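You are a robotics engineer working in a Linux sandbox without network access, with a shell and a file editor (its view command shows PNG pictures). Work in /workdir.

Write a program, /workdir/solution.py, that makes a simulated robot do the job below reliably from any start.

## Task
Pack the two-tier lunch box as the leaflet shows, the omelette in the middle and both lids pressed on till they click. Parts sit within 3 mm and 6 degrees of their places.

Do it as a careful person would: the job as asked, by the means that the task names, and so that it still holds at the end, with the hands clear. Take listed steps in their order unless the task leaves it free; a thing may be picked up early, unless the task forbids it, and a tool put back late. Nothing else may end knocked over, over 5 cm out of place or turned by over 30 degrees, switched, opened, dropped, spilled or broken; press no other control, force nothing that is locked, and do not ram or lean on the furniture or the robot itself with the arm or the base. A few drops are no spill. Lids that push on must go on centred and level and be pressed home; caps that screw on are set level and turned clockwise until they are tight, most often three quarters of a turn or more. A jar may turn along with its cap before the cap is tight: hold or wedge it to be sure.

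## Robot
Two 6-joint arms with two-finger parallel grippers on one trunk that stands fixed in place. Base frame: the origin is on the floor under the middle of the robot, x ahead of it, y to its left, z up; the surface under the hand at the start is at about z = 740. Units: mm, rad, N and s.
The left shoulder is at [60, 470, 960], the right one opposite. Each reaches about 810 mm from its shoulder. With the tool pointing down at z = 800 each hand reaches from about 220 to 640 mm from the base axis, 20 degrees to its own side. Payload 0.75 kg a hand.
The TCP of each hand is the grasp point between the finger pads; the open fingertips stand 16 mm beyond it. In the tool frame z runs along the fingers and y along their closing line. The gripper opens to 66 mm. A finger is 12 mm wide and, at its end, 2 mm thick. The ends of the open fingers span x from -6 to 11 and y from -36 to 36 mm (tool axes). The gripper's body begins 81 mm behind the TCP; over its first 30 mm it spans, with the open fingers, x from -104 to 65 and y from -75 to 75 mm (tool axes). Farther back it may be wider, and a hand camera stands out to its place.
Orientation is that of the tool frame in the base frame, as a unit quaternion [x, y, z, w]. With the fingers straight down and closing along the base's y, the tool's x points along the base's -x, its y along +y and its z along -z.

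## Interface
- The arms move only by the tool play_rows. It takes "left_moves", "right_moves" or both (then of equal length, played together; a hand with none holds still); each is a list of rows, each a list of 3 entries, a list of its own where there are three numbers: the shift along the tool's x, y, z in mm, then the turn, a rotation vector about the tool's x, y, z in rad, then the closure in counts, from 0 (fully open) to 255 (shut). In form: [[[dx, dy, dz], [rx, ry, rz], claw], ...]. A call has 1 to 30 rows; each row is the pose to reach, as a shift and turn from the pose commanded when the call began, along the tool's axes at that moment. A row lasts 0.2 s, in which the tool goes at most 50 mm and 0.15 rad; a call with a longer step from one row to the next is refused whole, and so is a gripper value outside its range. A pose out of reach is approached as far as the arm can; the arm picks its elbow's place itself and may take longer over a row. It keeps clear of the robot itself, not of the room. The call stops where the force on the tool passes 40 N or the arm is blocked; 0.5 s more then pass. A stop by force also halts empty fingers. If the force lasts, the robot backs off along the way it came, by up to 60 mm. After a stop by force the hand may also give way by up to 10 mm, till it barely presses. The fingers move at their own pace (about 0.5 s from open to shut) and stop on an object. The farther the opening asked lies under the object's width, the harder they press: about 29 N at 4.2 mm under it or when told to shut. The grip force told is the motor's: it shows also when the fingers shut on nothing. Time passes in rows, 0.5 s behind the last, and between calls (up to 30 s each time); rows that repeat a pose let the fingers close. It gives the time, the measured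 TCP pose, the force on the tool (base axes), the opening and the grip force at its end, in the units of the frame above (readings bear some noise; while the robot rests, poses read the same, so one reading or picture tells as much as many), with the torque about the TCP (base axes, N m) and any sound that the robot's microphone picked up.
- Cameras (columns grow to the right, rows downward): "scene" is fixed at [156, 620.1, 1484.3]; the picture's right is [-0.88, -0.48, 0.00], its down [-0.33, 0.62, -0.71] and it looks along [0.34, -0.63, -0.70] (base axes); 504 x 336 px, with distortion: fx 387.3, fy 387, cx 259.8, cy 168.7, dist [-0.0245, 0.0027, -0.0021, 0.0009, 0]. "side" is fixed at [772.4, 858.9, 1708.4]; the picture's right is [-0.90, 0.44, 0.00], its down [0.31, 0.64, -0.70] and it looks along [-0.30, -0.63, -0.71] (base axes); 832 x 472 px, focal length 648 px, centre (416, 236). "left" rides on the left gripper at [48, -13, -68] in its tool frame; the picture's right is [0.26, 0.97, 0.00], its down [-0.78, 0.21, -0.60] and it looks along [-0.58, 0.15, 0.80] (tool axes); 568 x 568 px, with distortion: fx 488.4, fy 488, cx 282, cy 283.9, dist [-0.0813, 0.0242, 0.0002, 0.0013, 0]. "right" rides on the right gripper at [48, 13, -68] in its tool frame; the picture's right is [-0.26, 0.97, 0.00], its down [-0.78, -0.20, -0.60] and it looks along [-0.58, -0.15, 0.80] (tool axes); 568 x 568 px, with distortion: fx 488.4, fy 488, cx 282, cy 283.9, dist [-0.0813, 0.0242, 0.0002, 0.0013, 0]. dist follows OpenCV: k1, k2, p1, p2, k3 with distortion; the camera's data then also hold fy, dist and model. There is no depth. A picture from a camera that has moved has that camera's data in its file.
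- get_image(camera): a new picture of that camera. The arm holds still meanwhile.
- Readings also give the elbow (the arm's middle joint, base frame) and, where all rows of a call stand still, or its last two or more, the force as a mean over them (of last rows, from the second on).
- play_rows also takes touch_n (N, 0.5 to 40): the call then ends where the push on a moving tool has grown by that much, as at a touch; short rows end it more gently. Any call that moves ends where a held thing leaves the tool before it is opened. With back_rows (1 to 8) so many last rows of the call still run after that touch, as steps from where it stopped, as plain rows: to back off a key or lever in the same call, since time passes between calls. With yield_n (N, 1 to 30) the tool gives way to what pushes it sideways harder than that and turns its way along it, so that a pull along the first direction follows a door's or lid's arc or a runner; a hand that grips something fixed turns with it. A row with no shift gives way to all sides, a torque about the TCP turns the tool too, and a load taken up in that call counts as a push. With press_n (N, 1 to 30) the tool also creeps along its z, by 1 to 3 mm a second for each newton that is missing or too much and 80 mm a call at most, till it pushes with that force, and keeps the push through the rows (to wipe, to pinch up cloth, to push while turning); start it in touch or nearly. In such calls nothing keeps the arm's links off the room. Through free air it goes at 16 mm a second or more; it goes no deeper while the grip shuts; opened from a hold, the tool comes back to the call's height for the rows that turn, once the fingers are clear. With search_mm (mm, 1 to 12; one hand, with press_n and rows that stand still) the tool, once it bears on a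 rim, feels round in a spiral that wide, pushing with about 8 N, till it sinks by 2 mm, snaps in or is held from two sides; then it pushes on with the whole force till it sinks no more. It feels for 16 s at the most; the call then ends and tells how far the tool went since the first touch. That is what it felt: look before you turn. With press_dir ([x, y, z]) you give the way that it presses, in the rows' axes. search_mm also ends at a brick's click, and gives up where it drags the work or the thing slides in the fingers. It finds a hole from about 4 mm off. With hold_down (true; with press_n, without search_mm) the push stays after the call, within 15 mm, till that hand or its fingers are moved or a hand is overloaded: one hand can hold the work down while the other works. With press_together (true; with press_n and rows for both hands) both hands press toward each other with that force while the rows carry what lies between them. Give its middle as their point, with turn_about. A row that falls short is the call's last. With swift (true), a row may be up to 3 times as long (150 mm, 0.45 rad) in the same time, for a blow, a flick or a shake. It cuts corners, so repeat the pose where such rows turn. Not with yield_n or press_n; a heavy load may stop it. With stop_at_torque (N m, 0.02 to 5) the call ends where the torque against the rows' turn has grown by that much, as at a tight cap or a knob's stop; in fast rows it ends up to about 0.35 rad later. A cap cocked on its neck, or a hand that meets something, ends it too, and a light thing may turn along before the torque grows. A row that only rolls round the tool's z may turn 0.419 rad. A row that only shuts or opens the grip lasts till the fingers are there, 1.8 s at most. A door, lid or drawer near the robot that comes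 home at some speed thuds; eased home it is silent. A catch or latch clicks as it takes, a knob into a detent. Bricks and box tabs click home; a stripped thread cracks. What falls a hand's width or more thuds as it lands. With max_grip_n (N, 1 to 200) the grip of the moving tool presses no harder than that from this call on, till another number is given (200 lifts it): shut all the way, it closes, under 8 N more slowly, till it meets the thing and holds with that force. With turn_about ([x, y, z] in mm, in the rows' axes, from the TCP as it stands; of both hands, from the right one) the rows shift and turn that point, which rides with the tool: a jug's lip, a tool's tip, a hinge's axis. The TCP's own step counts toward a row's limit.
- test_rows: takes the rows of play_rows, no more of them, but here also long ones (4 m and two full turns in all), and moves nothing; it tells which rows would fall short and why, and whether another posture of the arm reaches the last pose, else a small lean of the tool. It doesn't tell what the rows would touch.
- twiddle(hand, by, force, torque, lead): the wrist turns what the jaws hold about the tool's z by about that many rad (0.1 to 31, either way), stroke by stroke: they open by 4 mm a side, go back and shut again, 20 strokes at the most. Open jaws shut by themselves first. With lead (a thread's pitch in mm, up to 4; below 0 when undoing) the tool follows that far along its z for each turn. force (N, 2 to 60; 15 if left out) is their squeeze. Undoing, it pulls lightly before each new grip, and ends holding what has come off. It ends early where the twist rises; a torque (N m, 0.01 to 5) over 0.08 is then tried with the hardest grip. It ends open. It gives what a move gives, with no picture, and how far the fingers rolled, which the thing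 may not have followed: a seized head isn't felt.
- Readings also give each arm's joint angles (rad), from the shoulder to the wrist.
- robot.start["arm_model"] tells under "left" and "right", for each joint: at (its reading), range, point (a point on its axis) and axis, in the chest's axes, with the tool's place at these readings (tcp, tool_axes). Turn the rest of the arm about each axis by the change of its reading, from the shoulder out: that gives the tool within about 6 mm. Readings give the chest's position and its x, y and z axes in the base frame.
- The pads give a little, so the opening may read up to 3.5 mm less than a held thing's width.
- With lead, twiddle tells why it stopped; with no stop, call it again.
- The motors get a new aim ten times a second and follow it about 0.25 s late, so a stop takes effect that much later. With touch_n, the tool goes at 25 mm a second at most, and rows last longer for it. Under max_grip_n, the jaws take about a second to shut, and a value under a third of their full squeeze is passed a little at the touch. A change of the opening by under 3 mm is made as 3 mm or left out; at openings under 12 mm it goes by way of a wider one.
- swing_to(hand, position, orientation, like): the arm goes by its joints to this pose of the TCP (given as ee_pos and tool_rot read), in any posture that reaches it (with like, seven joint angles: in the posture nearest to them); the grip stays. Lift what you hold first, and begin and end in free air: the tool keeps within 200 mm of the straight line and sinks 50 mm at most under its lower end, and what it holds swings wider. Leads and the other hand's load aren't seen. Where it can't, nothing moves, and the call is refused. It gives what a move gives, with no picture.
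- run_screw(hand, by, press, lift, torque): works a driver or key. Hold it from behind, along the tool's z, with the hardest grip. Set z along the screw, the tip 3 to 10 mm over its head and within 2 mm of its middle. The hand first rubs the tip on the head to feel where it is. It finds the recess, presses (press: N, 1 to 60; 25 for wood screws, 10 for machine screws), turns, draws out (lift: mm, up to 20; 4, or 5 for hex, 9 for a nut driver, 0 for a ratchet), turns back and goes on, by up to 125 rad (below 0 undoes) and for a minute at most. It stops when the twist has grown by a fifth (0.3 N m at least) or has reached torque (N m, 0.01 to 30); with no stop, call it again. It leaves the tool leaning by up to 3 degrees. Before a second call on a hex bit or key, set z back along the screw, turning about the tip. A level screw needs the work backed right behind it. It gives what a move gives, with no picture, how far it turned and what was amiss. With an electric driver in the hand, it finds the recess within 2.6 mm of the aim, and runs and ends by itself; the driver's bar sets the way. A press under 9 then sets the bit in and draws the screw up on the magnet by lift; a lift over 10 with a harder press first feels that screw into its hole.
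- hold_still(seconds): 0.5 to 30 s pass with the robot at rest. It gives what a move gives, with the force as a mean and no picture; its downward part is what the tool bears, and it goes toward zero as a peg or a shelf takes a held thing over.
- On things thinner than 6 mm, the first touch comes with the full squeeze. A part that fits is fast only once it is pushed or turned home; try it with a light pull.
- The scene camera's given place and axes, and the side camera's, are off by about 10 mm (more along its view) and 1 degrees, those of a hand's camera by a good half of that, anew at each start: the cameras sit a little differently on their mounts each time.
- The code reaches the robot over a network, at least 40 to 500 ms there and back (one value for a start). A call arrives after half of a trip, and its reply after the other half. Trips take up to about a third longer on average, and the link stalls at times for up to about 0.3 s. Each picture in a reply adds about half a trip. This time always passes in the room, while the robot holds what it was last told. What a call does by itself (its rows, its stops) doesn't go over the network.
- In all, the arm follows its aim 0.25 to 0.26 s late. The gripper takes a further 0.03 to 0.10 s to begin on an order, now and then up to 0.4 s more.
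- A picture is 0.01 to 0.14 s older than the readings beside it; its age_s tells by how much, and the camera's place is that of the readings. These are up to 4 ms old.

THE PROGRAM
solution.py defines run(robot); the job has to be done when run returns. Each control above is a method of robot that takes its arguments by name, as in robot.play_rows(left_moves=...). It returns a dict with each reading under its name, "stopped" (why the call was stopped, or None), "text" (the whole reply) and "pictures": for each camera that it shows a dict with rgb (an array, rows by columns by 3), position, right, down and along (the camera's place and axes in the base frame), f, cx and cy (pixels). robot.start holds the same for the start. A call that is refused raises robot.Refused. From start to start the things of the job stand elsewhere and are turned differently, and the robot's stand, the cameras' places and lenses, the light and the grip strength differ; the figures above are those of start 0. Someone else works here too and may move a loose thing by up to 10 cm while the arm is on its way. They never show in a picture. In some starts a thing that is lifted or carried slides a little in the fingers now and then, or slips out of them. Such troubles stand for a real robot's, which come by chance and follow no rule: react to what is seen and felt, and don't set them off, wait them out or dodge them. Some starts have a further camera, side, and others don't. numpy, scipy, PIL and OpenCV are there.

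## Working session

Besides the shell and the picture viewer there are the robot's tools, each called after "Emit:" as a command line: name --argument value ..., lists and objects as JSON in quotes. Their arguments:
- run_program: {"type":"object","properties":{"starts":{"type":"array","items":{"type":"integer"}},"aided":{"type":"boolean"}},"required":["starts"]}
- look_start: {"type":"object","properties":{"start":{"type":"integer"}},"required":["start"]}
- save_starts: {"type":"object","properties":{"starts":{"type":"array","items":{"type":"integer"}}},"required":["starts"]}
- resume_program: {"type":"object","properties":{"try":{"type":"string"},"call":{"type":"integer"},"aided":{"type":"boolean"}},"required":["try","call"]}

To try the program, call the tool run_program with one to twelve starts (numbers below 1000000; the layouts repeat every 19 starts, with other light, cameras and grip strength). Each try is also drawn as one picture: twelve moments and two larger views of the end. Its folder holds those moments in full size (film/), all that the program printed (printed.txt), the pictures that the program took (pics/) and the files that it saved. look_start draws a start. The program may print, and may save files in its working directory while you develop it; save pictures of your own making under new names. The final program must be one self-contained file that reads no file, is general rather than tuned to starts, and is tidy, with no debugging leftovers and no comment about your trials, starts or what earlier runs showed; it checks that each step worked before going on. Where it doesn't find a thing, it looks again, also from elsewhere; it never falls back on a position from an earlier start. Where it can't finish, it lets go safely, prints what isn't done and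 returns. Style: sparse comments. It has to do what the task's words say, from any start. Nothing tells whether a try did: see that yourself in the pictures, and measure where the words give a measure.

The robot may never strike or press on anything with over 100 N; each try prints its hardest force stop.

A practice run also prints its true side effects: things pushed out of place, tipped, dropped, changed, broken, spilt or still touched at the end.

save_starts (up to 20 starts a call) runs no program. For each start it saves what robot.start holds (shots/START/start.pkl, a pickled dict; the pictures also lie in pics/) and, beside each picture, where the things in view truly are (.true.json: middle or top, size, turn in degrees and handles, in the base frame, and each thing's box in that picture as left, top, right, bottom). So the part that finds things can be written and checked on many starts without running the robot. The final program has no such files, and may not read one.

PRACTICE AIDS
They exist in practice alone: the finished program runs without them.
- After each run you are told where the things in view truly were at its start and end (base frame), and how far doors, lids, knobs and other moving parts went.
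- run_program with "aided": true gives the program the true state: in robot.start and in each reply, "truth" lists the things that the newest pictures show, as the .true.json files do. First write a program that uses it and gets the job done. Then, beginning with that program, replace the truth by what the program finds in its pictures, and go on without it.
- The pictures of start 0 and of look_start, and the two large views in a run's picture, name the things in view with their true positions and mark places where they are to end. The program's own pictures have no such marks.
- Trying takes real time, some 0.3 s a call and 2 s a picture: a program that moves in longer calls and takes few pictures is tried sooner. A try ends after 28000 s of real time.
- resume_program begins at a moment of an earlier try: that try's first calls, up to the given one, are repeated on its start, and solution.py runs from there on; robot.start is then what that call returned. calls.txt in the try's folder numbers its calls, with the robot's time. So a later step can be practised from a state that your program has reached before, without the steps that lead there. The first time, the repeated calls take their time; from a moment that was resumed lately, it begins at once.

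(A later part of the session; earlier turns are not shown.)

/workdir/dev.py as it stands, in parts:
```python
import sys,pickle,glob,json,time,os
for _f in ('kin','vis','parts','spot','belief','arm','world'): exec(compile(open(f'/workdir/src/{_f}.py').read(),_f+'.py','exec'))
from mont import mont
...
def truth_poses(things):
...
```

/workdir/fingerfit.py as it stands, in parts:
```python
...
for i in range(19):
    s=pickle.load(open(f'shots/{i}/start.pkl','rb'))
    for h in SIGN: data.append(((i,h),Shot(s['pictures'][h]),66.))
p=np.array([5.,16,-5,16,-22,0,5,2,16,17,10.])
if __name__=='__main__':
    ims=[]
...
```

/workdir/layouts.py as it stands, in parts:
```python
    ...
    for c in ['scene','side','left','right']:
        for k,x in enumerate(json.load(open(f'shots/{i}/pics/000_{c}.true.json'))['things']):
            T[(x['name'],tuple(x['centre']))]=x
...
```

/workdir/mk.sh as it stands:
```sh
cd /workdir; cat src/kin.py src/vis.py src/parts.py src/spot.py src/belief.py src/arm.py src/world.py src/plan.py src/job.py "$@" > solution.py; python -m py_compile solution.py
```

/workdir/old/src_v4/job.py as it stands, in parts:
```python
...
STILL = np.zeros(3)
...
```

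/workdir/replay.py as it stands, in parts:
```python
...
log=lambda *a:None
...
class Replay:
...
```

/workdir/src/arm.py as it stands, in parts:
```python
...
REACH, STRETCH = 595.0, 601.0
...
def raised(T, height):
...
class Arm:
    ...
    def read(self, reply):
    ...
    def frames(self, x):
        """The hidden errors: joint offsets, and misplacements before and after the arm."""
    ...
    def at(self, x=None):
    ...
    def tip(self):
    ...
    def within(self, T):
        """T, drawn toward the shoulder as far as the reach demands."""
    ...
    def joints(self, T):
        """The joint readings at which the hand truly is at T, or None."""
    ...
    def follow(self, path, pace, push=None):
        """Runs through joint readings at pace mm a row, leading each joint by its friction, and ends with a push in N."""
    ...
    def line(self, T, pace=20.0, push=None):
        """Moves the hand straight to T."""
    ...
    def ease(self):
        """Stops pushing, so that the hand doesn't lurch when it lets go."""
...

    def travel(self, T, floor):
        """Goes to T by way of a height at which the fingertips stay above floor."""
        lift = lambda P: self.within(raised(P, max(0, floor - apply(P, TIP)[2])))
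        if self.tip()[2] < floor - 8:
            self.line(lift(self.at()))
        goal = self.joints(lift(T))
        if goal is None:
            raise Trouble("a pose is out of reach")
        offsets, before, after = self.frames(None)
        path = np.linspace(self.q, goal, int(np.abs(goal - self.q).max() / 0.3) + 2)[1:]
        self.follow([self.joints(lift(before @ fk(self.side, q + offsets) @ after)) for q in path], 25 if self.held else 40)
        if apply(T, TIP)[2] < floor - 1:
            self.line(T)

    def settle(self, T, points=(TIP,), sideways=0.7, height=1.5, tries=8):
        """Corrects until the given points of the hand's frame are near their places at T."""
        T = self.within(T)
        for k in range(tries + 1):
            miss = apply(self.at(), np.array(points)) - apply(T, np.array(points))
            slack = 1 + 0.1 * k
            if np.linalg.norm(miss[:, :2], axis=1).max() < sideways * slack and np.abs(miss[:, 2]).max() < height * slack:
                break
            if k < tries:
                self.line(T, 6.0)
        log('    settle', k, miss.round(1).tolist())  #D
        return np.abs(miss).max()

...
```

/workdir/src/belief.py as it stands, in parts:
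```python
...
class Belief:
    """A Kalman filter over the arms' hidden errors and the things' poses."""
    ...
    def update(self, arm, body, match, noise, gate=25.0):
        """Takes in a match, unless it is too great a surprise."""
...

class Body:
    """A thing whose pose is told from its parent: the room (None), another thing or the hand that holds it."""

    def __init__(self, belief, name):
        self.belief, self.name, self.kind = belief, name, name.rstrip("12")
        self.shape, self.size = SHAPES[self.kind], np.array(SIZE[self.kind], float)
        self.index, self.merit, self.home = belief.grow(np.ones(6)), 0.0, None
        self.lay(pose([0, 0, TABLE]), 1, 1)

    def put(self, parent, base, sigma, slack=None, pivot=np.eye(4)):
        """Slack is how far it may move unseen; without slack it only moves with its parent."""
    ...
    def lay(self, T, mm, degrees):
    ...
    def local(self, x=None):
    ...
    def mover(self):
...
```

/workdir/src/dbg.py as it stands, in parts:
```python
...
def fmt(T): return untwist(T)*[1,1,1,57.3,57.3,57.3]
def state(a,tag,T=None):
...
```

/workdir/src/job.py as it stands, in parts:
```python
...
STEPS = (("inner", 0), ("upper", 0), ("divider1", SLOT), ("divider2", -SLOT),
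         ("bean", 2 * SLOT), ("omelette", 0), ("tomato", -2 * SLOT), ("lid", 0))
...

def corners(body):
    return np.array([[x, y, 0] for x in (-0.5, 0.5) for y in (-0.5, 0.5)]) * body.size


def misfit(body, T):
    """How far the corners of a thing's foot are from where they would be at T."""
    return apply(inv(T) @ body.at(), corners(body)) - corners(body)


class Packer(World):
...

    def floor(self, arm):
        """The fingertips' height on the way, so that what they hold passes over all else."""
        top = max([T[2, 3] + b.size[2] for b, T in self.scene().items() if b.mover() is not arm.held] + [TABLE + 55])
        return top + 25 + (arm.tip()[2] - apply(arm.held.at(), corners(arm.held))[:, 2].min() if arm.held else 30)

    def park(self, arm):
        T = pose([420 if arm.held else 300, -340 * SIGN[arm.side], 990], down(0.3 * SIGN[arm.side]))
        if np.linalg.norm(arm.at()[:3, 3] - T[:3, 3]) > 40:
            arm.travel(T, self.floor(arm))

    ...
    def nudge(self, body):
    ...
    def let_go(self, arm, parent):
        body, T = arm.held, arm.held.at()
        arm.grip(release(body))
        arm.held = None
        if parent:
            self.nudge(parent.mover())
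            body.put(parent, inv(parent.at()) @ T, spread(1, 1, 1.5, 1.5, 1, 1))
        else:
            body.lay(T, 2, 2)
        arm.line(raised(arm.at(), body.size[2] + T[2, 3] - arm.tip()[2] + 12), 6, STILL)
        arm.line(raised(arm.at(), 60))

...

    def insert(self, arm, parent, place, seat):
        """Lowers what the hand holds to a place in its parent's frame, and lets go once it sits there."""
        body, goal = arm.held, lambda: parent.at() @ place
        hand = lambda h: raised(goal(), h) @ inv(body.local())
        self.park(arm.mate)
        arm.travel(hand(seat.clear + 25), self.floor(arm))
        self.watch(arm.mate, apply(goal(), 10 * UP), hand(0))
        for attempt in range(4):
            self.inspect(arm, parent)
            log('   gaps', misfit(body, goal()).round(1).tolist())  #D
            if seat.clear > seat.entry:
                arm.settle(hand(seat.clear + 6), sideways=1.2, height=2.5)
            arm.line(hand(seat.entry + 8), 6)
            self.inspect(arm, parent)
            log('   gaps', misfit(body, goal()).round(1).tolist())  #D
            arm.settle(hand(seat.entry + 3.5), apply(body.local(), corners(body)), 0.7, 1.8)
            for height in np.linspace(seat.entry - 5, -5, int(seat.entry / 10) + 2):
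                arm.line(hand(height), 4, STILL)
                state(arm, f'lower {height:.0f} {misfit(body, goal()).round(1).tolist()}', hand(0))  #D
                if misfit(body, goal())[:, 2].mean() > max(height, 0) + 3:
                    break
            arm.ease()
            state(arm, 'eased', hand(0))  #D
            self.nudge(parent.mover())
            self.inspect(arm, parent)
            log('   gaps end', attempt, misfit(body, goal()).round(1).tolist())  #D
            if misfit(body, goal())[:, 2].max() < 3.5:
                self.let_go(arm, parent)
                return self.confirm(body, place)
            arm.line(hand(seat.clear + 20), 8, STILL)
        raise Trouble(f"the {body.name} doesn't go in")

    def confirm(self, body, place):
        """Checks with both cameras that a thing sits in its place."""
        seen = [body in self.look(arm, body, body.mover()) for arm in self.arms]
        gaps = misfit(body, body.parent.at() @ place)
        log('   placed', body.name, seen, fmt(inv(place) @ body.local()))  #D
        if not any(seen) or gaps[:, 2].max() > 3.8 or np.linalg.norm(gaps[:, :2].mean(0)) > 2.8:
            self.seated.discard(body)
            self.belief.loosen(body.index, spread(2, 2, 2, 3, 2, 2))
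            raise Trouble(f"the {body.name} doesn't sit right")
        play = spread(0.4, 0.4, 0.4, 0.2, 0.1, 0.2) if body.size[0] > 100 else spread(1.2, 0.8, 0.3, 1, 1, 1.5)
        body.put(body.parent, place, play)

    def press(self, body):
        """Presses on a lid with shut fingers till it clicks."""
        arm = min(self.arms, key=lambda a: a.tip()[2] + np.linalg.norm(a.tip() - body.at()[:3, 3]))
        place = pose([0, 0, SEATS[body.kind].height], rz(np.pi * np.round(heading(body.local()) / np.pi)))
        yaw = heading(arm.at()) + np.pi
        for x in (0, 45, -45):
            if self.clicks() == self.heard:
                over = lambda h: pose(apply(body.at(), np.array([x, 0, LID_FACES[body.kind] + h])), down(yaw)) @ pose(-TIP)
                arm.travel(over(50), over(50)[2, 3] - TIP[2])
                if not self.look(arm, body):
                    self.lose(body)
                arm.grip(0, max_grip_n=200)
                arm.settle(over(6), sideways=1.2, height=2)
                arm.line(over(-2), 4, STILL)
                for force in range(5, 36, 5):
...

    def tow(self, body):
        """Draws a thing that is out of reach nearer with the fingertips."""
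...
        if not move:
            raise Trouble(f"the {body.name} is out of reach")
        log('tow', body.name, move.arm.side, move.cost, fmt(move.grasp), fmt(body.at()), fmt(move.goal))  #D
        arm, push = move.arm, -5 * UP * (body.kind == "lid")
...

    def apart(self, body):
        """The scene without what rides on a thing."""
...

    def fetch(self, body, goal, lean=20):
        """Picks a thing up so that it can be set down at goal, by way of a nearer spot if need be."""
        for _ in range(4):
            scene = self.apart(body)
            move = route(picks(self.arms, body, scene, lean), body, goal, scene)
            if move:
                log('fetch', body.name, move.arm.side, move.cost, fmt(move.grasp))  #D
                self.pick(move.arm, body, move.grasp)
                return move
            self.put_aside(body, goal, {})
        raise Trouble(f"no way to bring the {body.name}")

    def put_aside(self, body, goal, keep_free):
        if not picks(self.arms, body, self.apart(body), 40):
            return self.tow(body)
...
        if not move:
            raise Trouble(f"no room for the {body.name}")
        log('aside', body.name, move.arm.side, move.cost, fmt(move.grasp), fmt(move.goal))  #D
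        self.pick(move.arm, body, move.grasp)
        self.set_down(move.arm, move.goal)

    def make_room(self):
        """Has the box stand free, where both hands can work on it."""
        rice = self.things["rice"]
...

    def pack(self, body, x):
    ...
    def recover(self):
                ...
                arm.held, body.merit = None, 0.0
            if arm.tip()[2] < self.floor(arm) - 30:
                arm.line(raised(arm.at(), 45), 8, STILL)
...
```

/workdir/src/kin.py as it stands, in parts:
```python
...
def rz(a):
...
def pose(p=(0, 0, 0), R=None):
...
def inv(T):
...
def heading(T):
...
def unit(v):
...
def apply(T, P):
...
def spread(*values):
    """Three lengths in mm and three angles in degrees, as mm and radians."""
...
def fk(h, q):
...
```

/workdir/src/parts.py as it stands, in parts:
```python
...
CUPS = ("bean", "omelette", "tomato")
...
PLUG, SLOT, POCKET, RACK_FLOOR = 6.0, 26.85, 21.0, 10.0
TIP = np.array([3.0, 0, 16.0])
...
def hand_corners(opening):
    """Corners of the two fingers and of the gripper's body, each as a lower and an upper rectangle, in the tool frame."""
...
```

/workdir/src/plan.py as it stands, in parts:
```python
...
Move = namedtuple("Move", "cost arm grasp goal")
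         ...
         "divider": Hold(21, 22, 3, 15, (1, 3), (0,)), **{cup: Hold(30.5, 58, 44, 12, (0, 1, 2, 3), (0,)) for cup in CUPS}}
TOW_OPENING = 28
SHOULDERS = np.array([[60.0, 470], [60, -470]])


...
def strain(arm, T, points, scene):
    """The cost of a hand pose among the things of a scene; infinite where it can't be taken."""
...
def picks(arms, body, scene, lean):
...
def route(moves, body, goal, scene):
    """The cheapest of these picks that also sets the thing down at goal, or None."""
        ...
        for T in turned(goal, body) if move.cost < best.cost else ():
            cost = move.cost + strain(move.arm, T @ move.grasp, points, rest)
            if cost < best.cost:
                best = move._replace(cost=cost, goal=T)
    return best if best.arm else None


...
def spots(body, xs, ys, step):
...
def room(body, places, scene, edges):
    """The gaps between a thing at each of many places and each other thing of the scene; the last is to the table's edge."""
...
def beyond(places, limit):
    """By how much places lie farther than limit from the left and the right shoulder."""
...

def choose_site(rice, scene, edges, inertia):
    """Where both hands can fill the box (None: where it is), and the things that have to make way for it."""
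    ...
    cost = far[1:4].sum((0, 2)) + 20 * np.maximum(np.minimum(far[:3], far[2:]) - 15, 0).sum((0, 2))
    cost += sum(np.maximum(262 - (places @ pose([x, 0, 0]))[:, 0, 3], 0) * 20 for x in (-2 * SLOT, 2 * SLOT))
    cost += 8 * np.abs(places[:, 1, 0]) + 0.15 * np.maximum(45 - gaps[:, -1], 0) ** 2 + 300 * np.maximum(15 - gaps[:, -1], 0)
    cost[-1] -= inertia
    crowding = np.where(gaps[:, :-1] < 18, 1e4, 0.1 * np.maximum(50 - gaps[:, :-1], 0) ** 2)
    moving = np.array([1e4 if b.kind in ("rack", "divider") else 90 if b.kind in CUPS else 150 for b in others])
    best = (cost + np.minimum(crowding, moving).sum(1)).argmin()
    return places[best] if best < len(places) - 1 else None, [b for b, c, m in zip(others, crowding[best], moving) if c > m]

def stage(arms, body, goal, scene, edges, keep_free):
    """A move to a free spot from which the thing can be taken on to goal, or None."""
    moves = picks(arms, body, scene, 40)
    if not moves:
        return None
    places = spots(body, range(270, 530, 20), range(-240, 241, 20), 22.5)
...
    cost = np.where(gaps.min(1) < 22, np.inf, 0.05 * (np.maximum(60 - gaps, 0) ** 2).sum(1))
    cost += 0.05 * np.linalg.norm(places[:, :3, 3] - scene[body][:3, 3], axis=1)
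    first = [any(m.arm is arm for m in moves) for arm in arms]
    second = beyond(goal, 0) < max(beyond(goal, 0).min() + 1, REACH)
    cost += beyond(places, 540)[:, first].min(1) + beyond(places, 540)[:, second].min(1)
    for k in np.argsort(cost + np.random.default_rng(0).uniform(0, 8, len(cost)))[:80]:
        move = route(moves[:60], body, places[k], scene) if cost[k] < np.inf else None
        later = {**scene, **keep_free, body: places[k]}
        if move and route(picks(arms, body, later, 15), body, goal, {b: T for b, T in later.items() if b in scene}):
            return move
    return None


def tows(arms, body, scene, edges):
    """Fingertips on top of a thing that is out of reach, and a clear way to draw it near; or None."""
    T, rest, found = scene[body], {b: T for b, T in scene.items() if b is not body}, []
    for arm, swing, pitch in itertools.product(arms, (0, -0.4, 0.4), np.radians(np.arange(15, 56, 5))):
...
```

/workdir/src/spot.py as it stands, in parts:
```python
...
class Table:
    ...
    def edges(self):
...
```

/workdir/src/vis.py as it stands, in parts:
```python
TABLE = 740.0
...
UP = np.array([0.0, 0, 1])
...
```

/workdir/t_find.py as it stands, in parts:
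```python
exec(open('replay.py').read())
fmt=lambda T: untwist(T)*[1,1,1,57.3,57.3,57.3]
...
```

```bash
cd /workdir && cat > edit.py <<'E'
def sub(f,a,b):
    f='/workdir/src/'+f+'.py'; s=open(f).read(); assert s.count(a)==1,(f,s.count(a),a); open(f,'w').write(s.replace(a,b))
def between(f,a,b,new):
    f='/workdir/src/'+f+'.py'; s=open(f).read(); assert s.count(a)==1,(f,s.count(a),a); i=s.index(a); j=s.index(b,i+1) if b else len(s); open(f,'w').write(s[:i]+new+s[j:])
E
python - <<'E'
from edit import *
between('arm','    def travel(self, T, floor):','    def settle','''    def lowest(self, T):
        """The height of the lowest point of the hand at T and of what it holds."""
        load = [apply(self.held.local(), corners(self.held) + h * UP) for h in (0, self.held.size[2])] if self.held else []
        return apply(T, np.vstack([V.reshape(-1, 3) for V in hand_corners(self.opening) + load]))[:, 2].min()

    def travel(self, T, floor):
        """Goes to T by way of a height at which the hand and its load stay above floor."""
        lift = lambda P: self.within(raised(P, max(0, floor - self.lowest(P))))
        if self.lowest(self.at()) < floor - 8:
            self.line(lift(self.at()))
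        goal = self.joints(lift(T))
        if goal is None:
            raise Trouble("a pose is out of reach")
        offsets, before, after = self.frames(None)
        path = np.linspace(self.q, goal, int(np.abs(goal - self.q).max() / 0.3) + 2)[1:]
        self.follow([self.joints(lift(before @ fk(self.side, q + offsets) @ after)) for q in path], 25 if self.held else 40)
        if self.lowest(T) < floor - 1:
            self.line(T)

''')
between('job','def corners(body):','def misfit','')
sub('belief','''class Body:''','''def corners(body):
    return np.array([[x, y, 0] for x in (-0.5, 0.5) for y in (-0.5, 0.5)]) * body.size


class Body:''')
between('job','    def floor(self, arm):','    def park','''    def floor(self, arm):
        """The height that the hand and its load keep on the way, to pass over all else."""
        top = max([T[2, 3] + b.size[2] for b, T in self.scene().items() if b.mover() is not arm.held] + [TABLE + 51])
        return top + (22 if arm.held else 50)

''')
sub('job','arm.travel(over(50), over(50)[2, 3] - TIP[2])','arm.travel(over(50), arm.lowest(over(50)))')
sub('job','if arm.tip()[2] < self.floor(arm) - 30:','if arm.lowest(arm.at()) < self.floor(arm) - 30:')
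between('job','            for height in np.linspace(seat.entry - 5','            self.nudge(parent.mover())\n            self.inspect','''            self.lower(arm, goal(), seat.entry)
''')
sub('job','''            if misfit(body, goal())[:, 2].max() < 3.5:
''','''            gaps = misfit(body, goal())
            if gaps[:, 2].max() < 3.5 and (body.kind not in CUPS or np.linalg.norm(gaps[:, :2].mean(0)) < 1.4 + 0.2 * attempt):
''')
sub('job','''    def insert(self, arm''','''    def lower(self, arm, goal, entry):
        """Lowers what the hand holds step by step, till it is down or gets caught."""
        body = arm.held
        hand = lambda h: raised(goal, h) @ inv(body.local())
        behind = lambda h: misfit(body, goal)[:, 2].mean() > max(h, 0) + 3
        for height in np.linspace(entry - 5, -4, int(entry / 10) + 2):
            arm.line(hand(height), 4, STILL)
            if behind(height):
                arm.line(hand(height), 4, STILL)
            state(arm, f'lower {height:.0f} {misfit(body, goal).round(1).tolist()}', hand(0))  #D
            if behind(height):
                break
            if body.kind in CUPS and 0 < height < 6:
                arm.settle(hand(3), sideways=0.8, height=2.5, tries=3)
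        arm.ease()
        state(arm, 'eased', hand(0))  #D

    def insert(self, arm''')
sub('job','np.linalg.norm(gaps[:, :2].mean(0)) > 2.8:','np.linalg.norm(gaps[:, :2].mean(0)) > (2.4 if body.kind in CUPS else 2.8):')
sub('plan','''            cost = move.cost + strain(move.arm, T @ move.grasp, points, rest)
''','''            cost = move.cost + strain(move.arm, T @ move.grasp, points, rest)
            if cost < best.cost:
                roll = move.arm.joints(T @ move.grasp)[5] - move.arm.joints(scene[body] @ move.grasp)[5]
                cost += 15 * max(abs(roll) - 2.2, 0)
''')
between('plan','def stage(','def tows','''def stage(arms, body, goal, scene, edges, keep_free):
    """A move to a free spot from which the thing can be taken on to goal, or None."""
    moves = picks(arms, body, scene, 40)
    if not moves:
        return None
    places = spots(body, range(270, 630, 20), range(-280, 281, 20), 22.5)
    gaps = room(body, places, {**scene, **keep_free}, edges)
    cost = np.where(gaps.min(1) < 12, np.inf, (0.05 * np.maximum(60 - gaps, 0) ** 2 + 6 * np.maximum(22 - gaps, 0)).sum(1))
    cost += 0.05 * np.linalg.norm(places[:, :3, 3] - scene[body][:3, 3], axis=1)
    first = [any(m.arm is arm for m in moves) for arm in arms]
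    second = beyond(goal, 0) < max(beyond(goal, 0).min() + 1, REACH)
    far = beyond(places, 540)[:, first].min(1), beyond(places, 540)[:, second].min(1)
    cost += np.where((far[0] < 170) & (far[1] < 120), far[0] + far[1], np.inf)
    order = [k for k in np.argsort(cost + np.random.default_rng(0).uniform(0, 8, len(cost)))[:200] if cost[k] < np.inf]
    for lean, k in itertools.product((15, 20), order):
        move = route(moves[:80], body, places[k], scene)
        later = {**scene, **keep_free, body: places[k]}
        if move and route(picks(arms, body, later, lean), body, goal, {b: T for b, T in later.items() if b in scene}):
            return move
    return None


''')
between('job','    def fetch(self','    def make_room','''    def fetch(self, body, goal, lean=20):
        """Picks a thing up so that it can be set down at goal, by way of a nearer spot if need be."""
        for _ in range(5):
            scene = self.apart(body)
            move = route(picks(self.arms, body, scene, lean), body, goal, scene)
            if not move and self.put_aside(body, goal, {}):
                continue
            move = move or route(picks(self.arms, body, scene, 40), body, goal, scene)
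            if move:
                log('fetch', body.name, move.arm.side, move.cost, fmt(move.grasp))  #D
                self.pick(move.arm, body, move.grasp)
                return move
            self.tow(body)
        raise Trouble(f"no way to bring the {body.name}")

    def put_aside(self, body, goal, keep_free):
        move = stage(self.arms, body, goal, self.apart(body), self.table.edges(), keep_free)
        if move:
            log('aside', body.name, move.arm.side, move.cost, fmt(move.grasp), fmt(move.goal))  #D
            self.pick(move.arm, body, move.grasp)
            self.set_down(move.arm, move.goal)
        return move

''')
E
cat > t_plan.py <<'E'
exec(open('replay.py').read()); exec(open('src/plan.py').read())
EDGES=[(236,-309),(203,-411),(333,-336),(293,-360),(285,-363),(288,-207),(242,-303),(239,-255),(236,-210),(236,-306),(236,-357),(236,-405),(236,-303),(236,-189),(209,-207),(278,-306),(230,-315),(230,-306),(242,-312)]
def shot_truth(i):
    TP={}
    for c in ('side','scene','left','right'):
        f=f'shots/{i}/pics/000_{c}.true.json'
        if os.path.exists(f):
            for n,T in truth_poses(json.load(open(f))['things']).items(): TP.setdefault(n,T)
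    return TP
def desc(m):
    G=m.grasp; return f"{m.arm.side[0]}{np.degrees(np.arccos(-G[2,2])):.0f}/{np.linalg.norm(apply(G,TIP)[:2]):.0f}"
class Trouble(Exception): pass
exec(open('src/job.py').read()); state=lambda *a:None
class Dry(Packer):
    def pick(s,arm,body,grasp): s.out.append(f'{body.name[:3]}:{desc(Move(0,arm,grasp,0))}'); s.seated.discard(body); arm.held=body
    def set_down(s,arm,goal): s.out[-1]='['+s.out[-1]+']'; arm.held.lay(goal,1,1); arm.held=None
    def insert(s,arm,parent,place,seat): arm.held.put(parent,place,spread(1,1,1,1,1,1)); arm.held=None
    def press(s,body): pass
    def tow(s,body):
        m=tows(s.arms,body,s.apart(body),s.table.edges())
        if not m: raise Trouble('no tow '+body.name)
        s.out.append('TOW '+body.name[:3]); body.lay(m.goal,1,1)
def layout(i,seed):
    w=Dry(Replay(pickle.load(open(f'shots/{i}/start.pkl','rb')))); w.table.edges=lambda:EDGES[i]; w.out=[]
    for n,T in shot_truth(i).items():
        if not n.startswith('div'): w.things[n].lay(T,1,1); w.things[n].merit=1
    rng=np.random.default_rng(seed*100+i); roots=[b for b in w.things.values() if b.parent is None]
    for b in rng.permutation(roots)[:0 if seed==0 else 5]:
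        for k in range(30):
            d=rng.uniform(-80,80,2); T=pose([*d,0])@b.at()@pose(R=rz(rng.normal()*(.2 if b.kind=='rack' else .7)))
            g=room(b,T[None],{o:o.at() for o in roots},EDGES[i])[0]
            if g[:-1].min()>20 and T[0,3]>EDGES[i][0]+50 and T[0,3]<EDGES[i][0]+380 and T[1,3]>EDGES[i][1]+20 and T[1,3]<EDGES[i][1]+690 and (b.kind!='rack' or beyond(T,500)[0]==0): b.lay(T,1,1); break
    return w
def simulate(w):
    try:
        for n,x in STEPS: w.pack(w.things[n],x)
    except Trouble as t: w.out.append('FAIL '+str(t)+str(w.things[n].at()[:2,3].round()))
    T=w.things['rice'].at(); return f'{T[:2,3].round()} {np.degrees(heading(T)):.0f} '+' '.join(w.out)
if __name__=='__main__' and len(sys.argv)>1:
  for seed in map(int,sys.argv[1:]):
    for i in range(19):
        t0=time.time(); print(seed,i,simulate(layout(i,seed)),'%.0fs'%(time.time()-t0),flush=True)
E
sed -n '/def make_room/,/def pack/p' src/job.py
```

```text
    def make_room(self):
        """Has the box stand free, where both hands can work on it."""
        rice = self.things["rice"]
        scene = {b: T for b, T in self.scene().items() if b.parent is None}
        site, blockers = choose_site(rice, scene, self.table.edges(), 400 if self.seated else 60)
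        log('site', self.table.edges(), site is not None and fmt(site), [b.name for b in blockers])  #D
        for body in blockers:
            spare = rice.at() if site is None else site
            self.put_aside(body, raised(spare, 50), {Body(Belief(), "rice"): spare})
        if site is not None:
            move = self.fetch(rice, site, 40)
            self.set_down(move.arm, move.goal)

    def pack(self, body, x):
```

```bash
cd /workdir && export OMP_NUM_THREADS=1 OPENBLAS_NUM_THREADS=1; python - <<'E'
from edit import *
between('job','    def make_room(self):','    def pack','''    def make_room(self):
        """Has the box stand free, where both hands can work on it."""
        rice, fixed = self.things["rice"], {self.things[name] for name in ("rack", "divider1", "divider2")}
        while True:
            scene = {b: T for b, T in self.scene().items() if b.parent is None}
            site, blockers = choose_site(rice, scene, fixed, self.table.edges(), 400 if self.seated else 60)
            log('site', self.table.edges(), site is not None and fmt(site), [b.name for b in blockers])  #D
            spare = rice.at() if site is None else site
            stuck = [b for b in blockers if not self.put_aside(b, raised(spare, 50), {Body(Belief(), "rice"): spare})]
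            if not stuck:
                break
            fixed.update(stuck)
        if site is not None:
            move = self.fetch(rice, site, 40)
            self.set_down(move.arm, move.goal)

''')
sub('plan','def choose_site(rice, scene, edges, inertia):','def choose_site(rice, scene, fixed, edges, inertia):')
sub('plan','''    crowding = np.where(gaps[:, :-1] < 18, 1e4, 0.1 * np.maximum(50 - gaps[:, :-1], 0) ** 2)
    moving = np.array([1e4 if b.kind in ("rack", "divider") else 90 if b.kind in CUPS else 150 for b in others])
''','''    crowding = 0.1 * np.maximum(50 - gaps[:, :-1], 0) ** 2 + 300 * np.maximum(18 - gaps[:, :-1], 0)
    crowding[:-1] += 1e6 * (gaps[:-1, :-1] < 8)
    moving = np.array([np.inf if b in fixed else 90 if b.kind in CUPS else 150 for b in others])
''')
E
sh mk.sh src/dbg.py; (timeout 560 python t_plan.py 0 1 > /tmp/a.txt 2>&1 &  timeout 560 python t_plan.py 2 3 > /tmp/b.txt 2>&1; wait); head -19 /tmp/a.txt | sed 's/div:[lr]0\/0//g; s/\/0//g'; cat /tmp/a.txt /tmp/b.txt | wc -l; grep -hE "FAIL|Error" /tmp/a.txt /tmp/b.txt
```

```text
Traceback (most recent call last):
  File "/workdir/t_plan.py", line 42, in <module>
    t0=time.time(); print(seed,i,simulate(layout(i,seed)),'%.0fs'%(time.time()-t0),flush=True)
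                                 ~~~~~~~~^^^^^^^^^^^^^^^^
  File "/workdir/t_plan.py", line 36, in simulate
    for n,x in STEPS: w.pack(w.things[n],x)
                      ~~~~~~^^^^^^^^^^^^^^^
  File "<string>", line 335, in pack
  File "<string>", line 321, in make_room
NameError: name 'fmt' is not defined. Did you mean: 'fit'?
20
NameError: name 'fmt' is not defined. Did you mean: 'fit'?
NameError: name 'fmt' is not defined. Did you mean: 'fit'?
```

```bash
cd /workdir && export OMP_NUM_THREADS=1 OPENBLAS_NUM_THREADS=1; echo "fmt=lambda T: untwist(T)*[1,1,1,57.3,57.3,57.3]" >> replay.py; (timeout 560 python t_plan.py 0 1 > /tmp/a.txt 2>&1 &  timeout 560 python t_plan.py 2 3 > /tmp/b.txt 2>&1; wait); head -19 /tmp/a.txt | sed 's/div:[lr]0\/0//g; s/\/0//g'; cat /tmp/a.txt /tmp/b.txt | wc -l; grep -hE "FAIL|Error" /tmp/a.txt /tmp/b.txt
```

```text
0 0 [300.  20.] -90 [ric:r20] inn:l0 upp:l0   bea:l7 ome:r0 tom:r0 lid:r0 6s
0 1 [400.   0.] 75 [inn:l0] [tom:r0] [ric:r0] inn:l0 upp:l0   bea:r14 ome:r0 tom:r0 lid:r0 7s
0 2 [390. -10.] 90 [tom:r0] [ric:r7] inn:l20/20 upp:l0  div:l7 [bea:r20] bea:r14 ome:l20 tom:r0 lid:r0 6s
0 3 [360.  30.] 90 [ome:r0] [ric:r20] inn:l7 upp:l0   bea:r14 ome:r7 tom:r0 lid:r0 5s
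0 4 [360.   0.] 90 [bea:r14] [ric:r14] inn:l14 upp:l7   bea:r0 ome:r0 tom:r7 TOW lid lid:r14/20 6s
0 5 [360. -30.] 90 [bea:l0] [tom:r0] [ric:l20] inn:l14/20 upp:l0 div:l14  bea:l14 ome:l7 tom:r0 TOW lid [lid:r15/40] lid:r0 6s
0 6 [370.   0.] -30 [ome:r0] [ric:l27/55] inn:l0 upp:l0   bea:r0 ome:r0 tom:r20 lid:r0 4s
0 7 [360.  10.] -150 [ric:l7] inn:l0 upp:l0   bea:r0 ome:l0 tom:r14 lid:r0 5s
0 8 [360. -20.] 180 [bea:r0] [ric:r14] inn:l0 upp:l0 div:l7  bea:r0 [ome:l27] ome:l0 tom:l0 lid:r0 6s
0 9 [360.   0.] 0 [ric:l20] inn:l0 upp:l0   bea:r7 ome:r0 tom:r7 lid:r0 5s
0 10 [360. -10.] 150 [bea:r0] [ric:r0] [inn:r28/55] inn:r0 upp:l0   bea:r0 ome:l0 tom:r0 lid:r0 5s
0 11 [290.  20.] 90 [ric:r0] inn:l0 upp:l0   bea:r0 [ome:r27] ome:r0 tom:r7 lid:r0 4s
0 12 [360.  10.] -30 [ric:l7] inn:l0 upp:l0   bea:r0 ome:r0 tom:r0 lid:r7 5s
0 13 [360.  20.] 135 [bea:r7] [ric:l0] inn:l0 upp:l0   bea:r0 ome:l0 tom:r0 lid:r20/20 5s
0 14 [280.   0.] 90 [ric:l0] inn:l0 upp:l7   bea:r0 ome:l0 tom:r0 lid:r7 5s
0 15 [350.  30.] -90 [ric:l0] TOW inn [inn:l14/55] inn:l0 upp:l0   bea:r14 ome:r0 tom:r0 [lid:r21/40] lid:r0 6s
0 16 [360.  30.] 0 [ric:r27] inn:l0 upp:l0   bea:l0 ome:r0 tom:r0 lid:r0 4s
0 17 [350.  30.] -30 [ric:l20] inn:l0 upp:l0   bea:l0 ome:r0 tom:r0 lid:r0 5s
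0 18 [370.   0.] 0 [bea:r0] [tom:r0] [ric:r7] inn:l0 upp:l0   bea:r0 ome:r0 tom:r7 lid:r0 5s
54
1 2 [390. -10.] -90 [ric:r7/0] FAIL no tow inner[689.  46.] 3s
KeyError: <__main__.Body object at 0x7ff8bb2c0cb0>
```

```bash
cd /workdir && export OMP_NUM_THREADS=1 OPENBLAS_NUM_THREADS=1; tail -22 /tmp/b.txt | grep -v "^ *[~^]*$" | cut -c1-150 | tail -14; python - <<'E'
exec(open('t_plan.py').read())
w=layout(2,1); print(simulate(w)); print({b.name:fmt(T)[[0,1,5]].round().tolist() for b,T in w.scene().items()})
E
```

```text
2 0 [290.   0.] -90 [ric:r20/0] inn:l0/0 upp:l0/0 div:l0/0 div:l0/0 bea:r0/0 ome:r0/0 tom:r0/0 lid:r0/0 5s
2 1 [330. -40.] -165 [tom:r0/0] [ric:r15/0] inn:l0/0 upp:l0/0 div:l0/0 div:l7/0 bea:r0/0 ome:r0/0 tom:r0/0 lid:r0/0 5s
2 2 [390. -10.] 90 [tom:r0/0] [ric:r7/0] inn:l20/20 upp:l0/0 div:l0/0 div:l7/0 [bea:r27/0] bea:r14/0 [ome:l27/0] ome:l7/0 tom:r0/0 lid:r0/0 6s
2 3 [360.   0.] -90 [ome:l0/0] [ric:r0/0] inn:l7/0 upp:l0/0 div:l0/0 div:l0/0 bea:r7/0 ome:l0/0 tom:r0/0 lid:r0/0 5s
2 4 [360.   0.] 90 [bea:r14/0] [ric:r20/0] TOW inn [inn:l8/0] inn:l0/0 upp:l7/0 div:l0/0 div:l0/0 bea:r0/0 ome:r0/0 tom:r7/0 TOW lid lid:r7/20 6s
Traceback (most recent call last):
  File "/workdir/t_plan.py", line 42, in <module>
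    t0=time.time(); print(seed,i,simulate(layout(i,seed)),'%.0fs'%(time.time()-t0),flush=True)
  File "/workdir/t_plan.py", line 36, in simulate
    for n,x in STEPS: w.pack(w.things[n],x)
  File "<string>", line 337, in pack
  File "<string>", line 296, in fetch
  File "<string>", line 44, in picks
KeyError: <__main__.Body object at 0x7ff8bb2c0cb0>
[390. -10.] -90 [ric:r7/0] FAIL no tow inner[689.  46.]
{'rice': [390.0, -10.0, -90.0], 'lid': [471.0, -272.0, 3.0], 'inner': [689.0, 46.0, -152.0], 'upper': [562.0, 240.0, 101.0], 'rack': [420.0, 147.0, -61.0], 'divider1': [430.0, 129.0, -61.0], 'divider2': [410.0, 165.0, -61.0], 'bean': [693.0, -285.0, -167.0], 'omelette': [602.0, 96.0, 2.0], 'tomato': [434.0, -161.0, -5.0]}
```

```bash
cd /workdir && export OMP_NUM_THREADS=1 OPENBLAS_NUM_THREADS=1; python - <<'E'
from edit import *
sub('plan','''    if not moves:
        return None
    places = spots(body, range(270, 630''','''    if not moves or body.kind == "divider":
        return None
    places = spots(body, range(270, 630''')
sub('plan','''    cost += sum(np.maximum(262 -''','''    hand = beyond(next(T for b, T in scene.items() if b.kind == "rack"), 0).argmin()
    cost += sum(30 * beyond(places @ pose([x, 0, 0]), 586)[:, hand] for x in (-SLOT, SLOT))
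    cost += sum(np.maximum(262 -''')
sub('job','''            self.tow(body)
        raise Trouble(f"no way''','''            move = body.parent is None and tows(self.arms, body, scene, self.table.edges())
            self.tow(body, move) if move else self.clear_way(body)
        raise Trouble(f"no way''')
sub('job','''    def tow(self, body):
        """Draws a thing that is out of reach nearer with the fingertips."""
        move = tows(self.arms, body, self.apart(body), self.table.edges())
        if not move:
            raise Trouble(f"the {body.name} is out of reach")
''','''    def tow(self, body, move):
        """Draws a thing that is out of reach nearer with the fingertips."""
''')
sub('job','''    def make_room(self):''','''    def clear_way(self, body):
        """Puts aside the nearest neighbour that hems a thing in."""
        T = body.at()
        ahead = pose([*90 * unit(SHOULDERS[beyond(T, 0).argmin()] - T[:2, 3]), 0]) @ T
        scene = {b: P for b, P in self.apart(body).items() if b.parent is None and b is not body and b.kind not in FIXED + ("rice",)}
        gaps = room(body, np.array([T, ahead]), scene, self.table.edges()).min(0)
        for gap, other in sorted(zip(gaps, scene), key=lambda pair: pair[0]):
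            if gap < 40 and self.put_aside(other, raised(self.things["rice"].at(), 50), {Body(Belief(), body.name): ahead}):
                return
        raise Trouble(f"the {body.name} can't be reached")

    def make_room(self):''')
sub('job','''{self.things[name] for name in ("rack", "divider1", "divider2")}''','''{b for b in self.things.values() if b.kind in FIXED}''')
sub('plan','TOW_OPENING = 28\n','TOW_OPENING = 28\nFIXED = ("rack", "divider")\n')
sub('plan','if not moves or body.kind == "divider":','if not moves or body.kind in FIXED:')
s=open('t_plan.py').read()
s=s.replace('''    def tow(s,body):
        m=tows(s.arms,body,s.apart(body),s.table.edges())
        if not m: raise Trouble('no tow '+body.name)
''','''    def tow(s,body,m):
''')
open('t_plan.py','w').write(s)
E
sh mk.sh src/dbg.py; (timeout 570 python t_plan.py 0 1 4 5 > /tmp/a.txt 2>&1 &  timeout 570 python t_plan.py 2 3 6 7 > /tmp/b.txt 2>&1; wait); cat /tmp/a.txt /tmp/b.txt | wc -l; grep -hE "FAIL|Error|^1 2 |^2 5 " /tmp/a.txt /tmp/b.txt;  grep -hE " [0-9][0-9]+s$" /tmp/a.txt /tmp/b.txt | head
```

```text
152
1 2 [380. -10.] -90 [ric:r7/0] [ome:l27/0] [upp:l20/40] FAIL the inner can't be reached[689.  46.] 5s
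2 5 [360.   0.] 90 [bea:l7/0] [ome:r14/0] [tom:r0/0] [ric:l20/0] [inn:l15/20] inn:l0/0 upp:l0/0 div:l0/0 div:l0/0 bea:l7/0 ome:r0/0 tom:r7/0 TOW lid [lid:r10/20] lid:r0/0 8s
```

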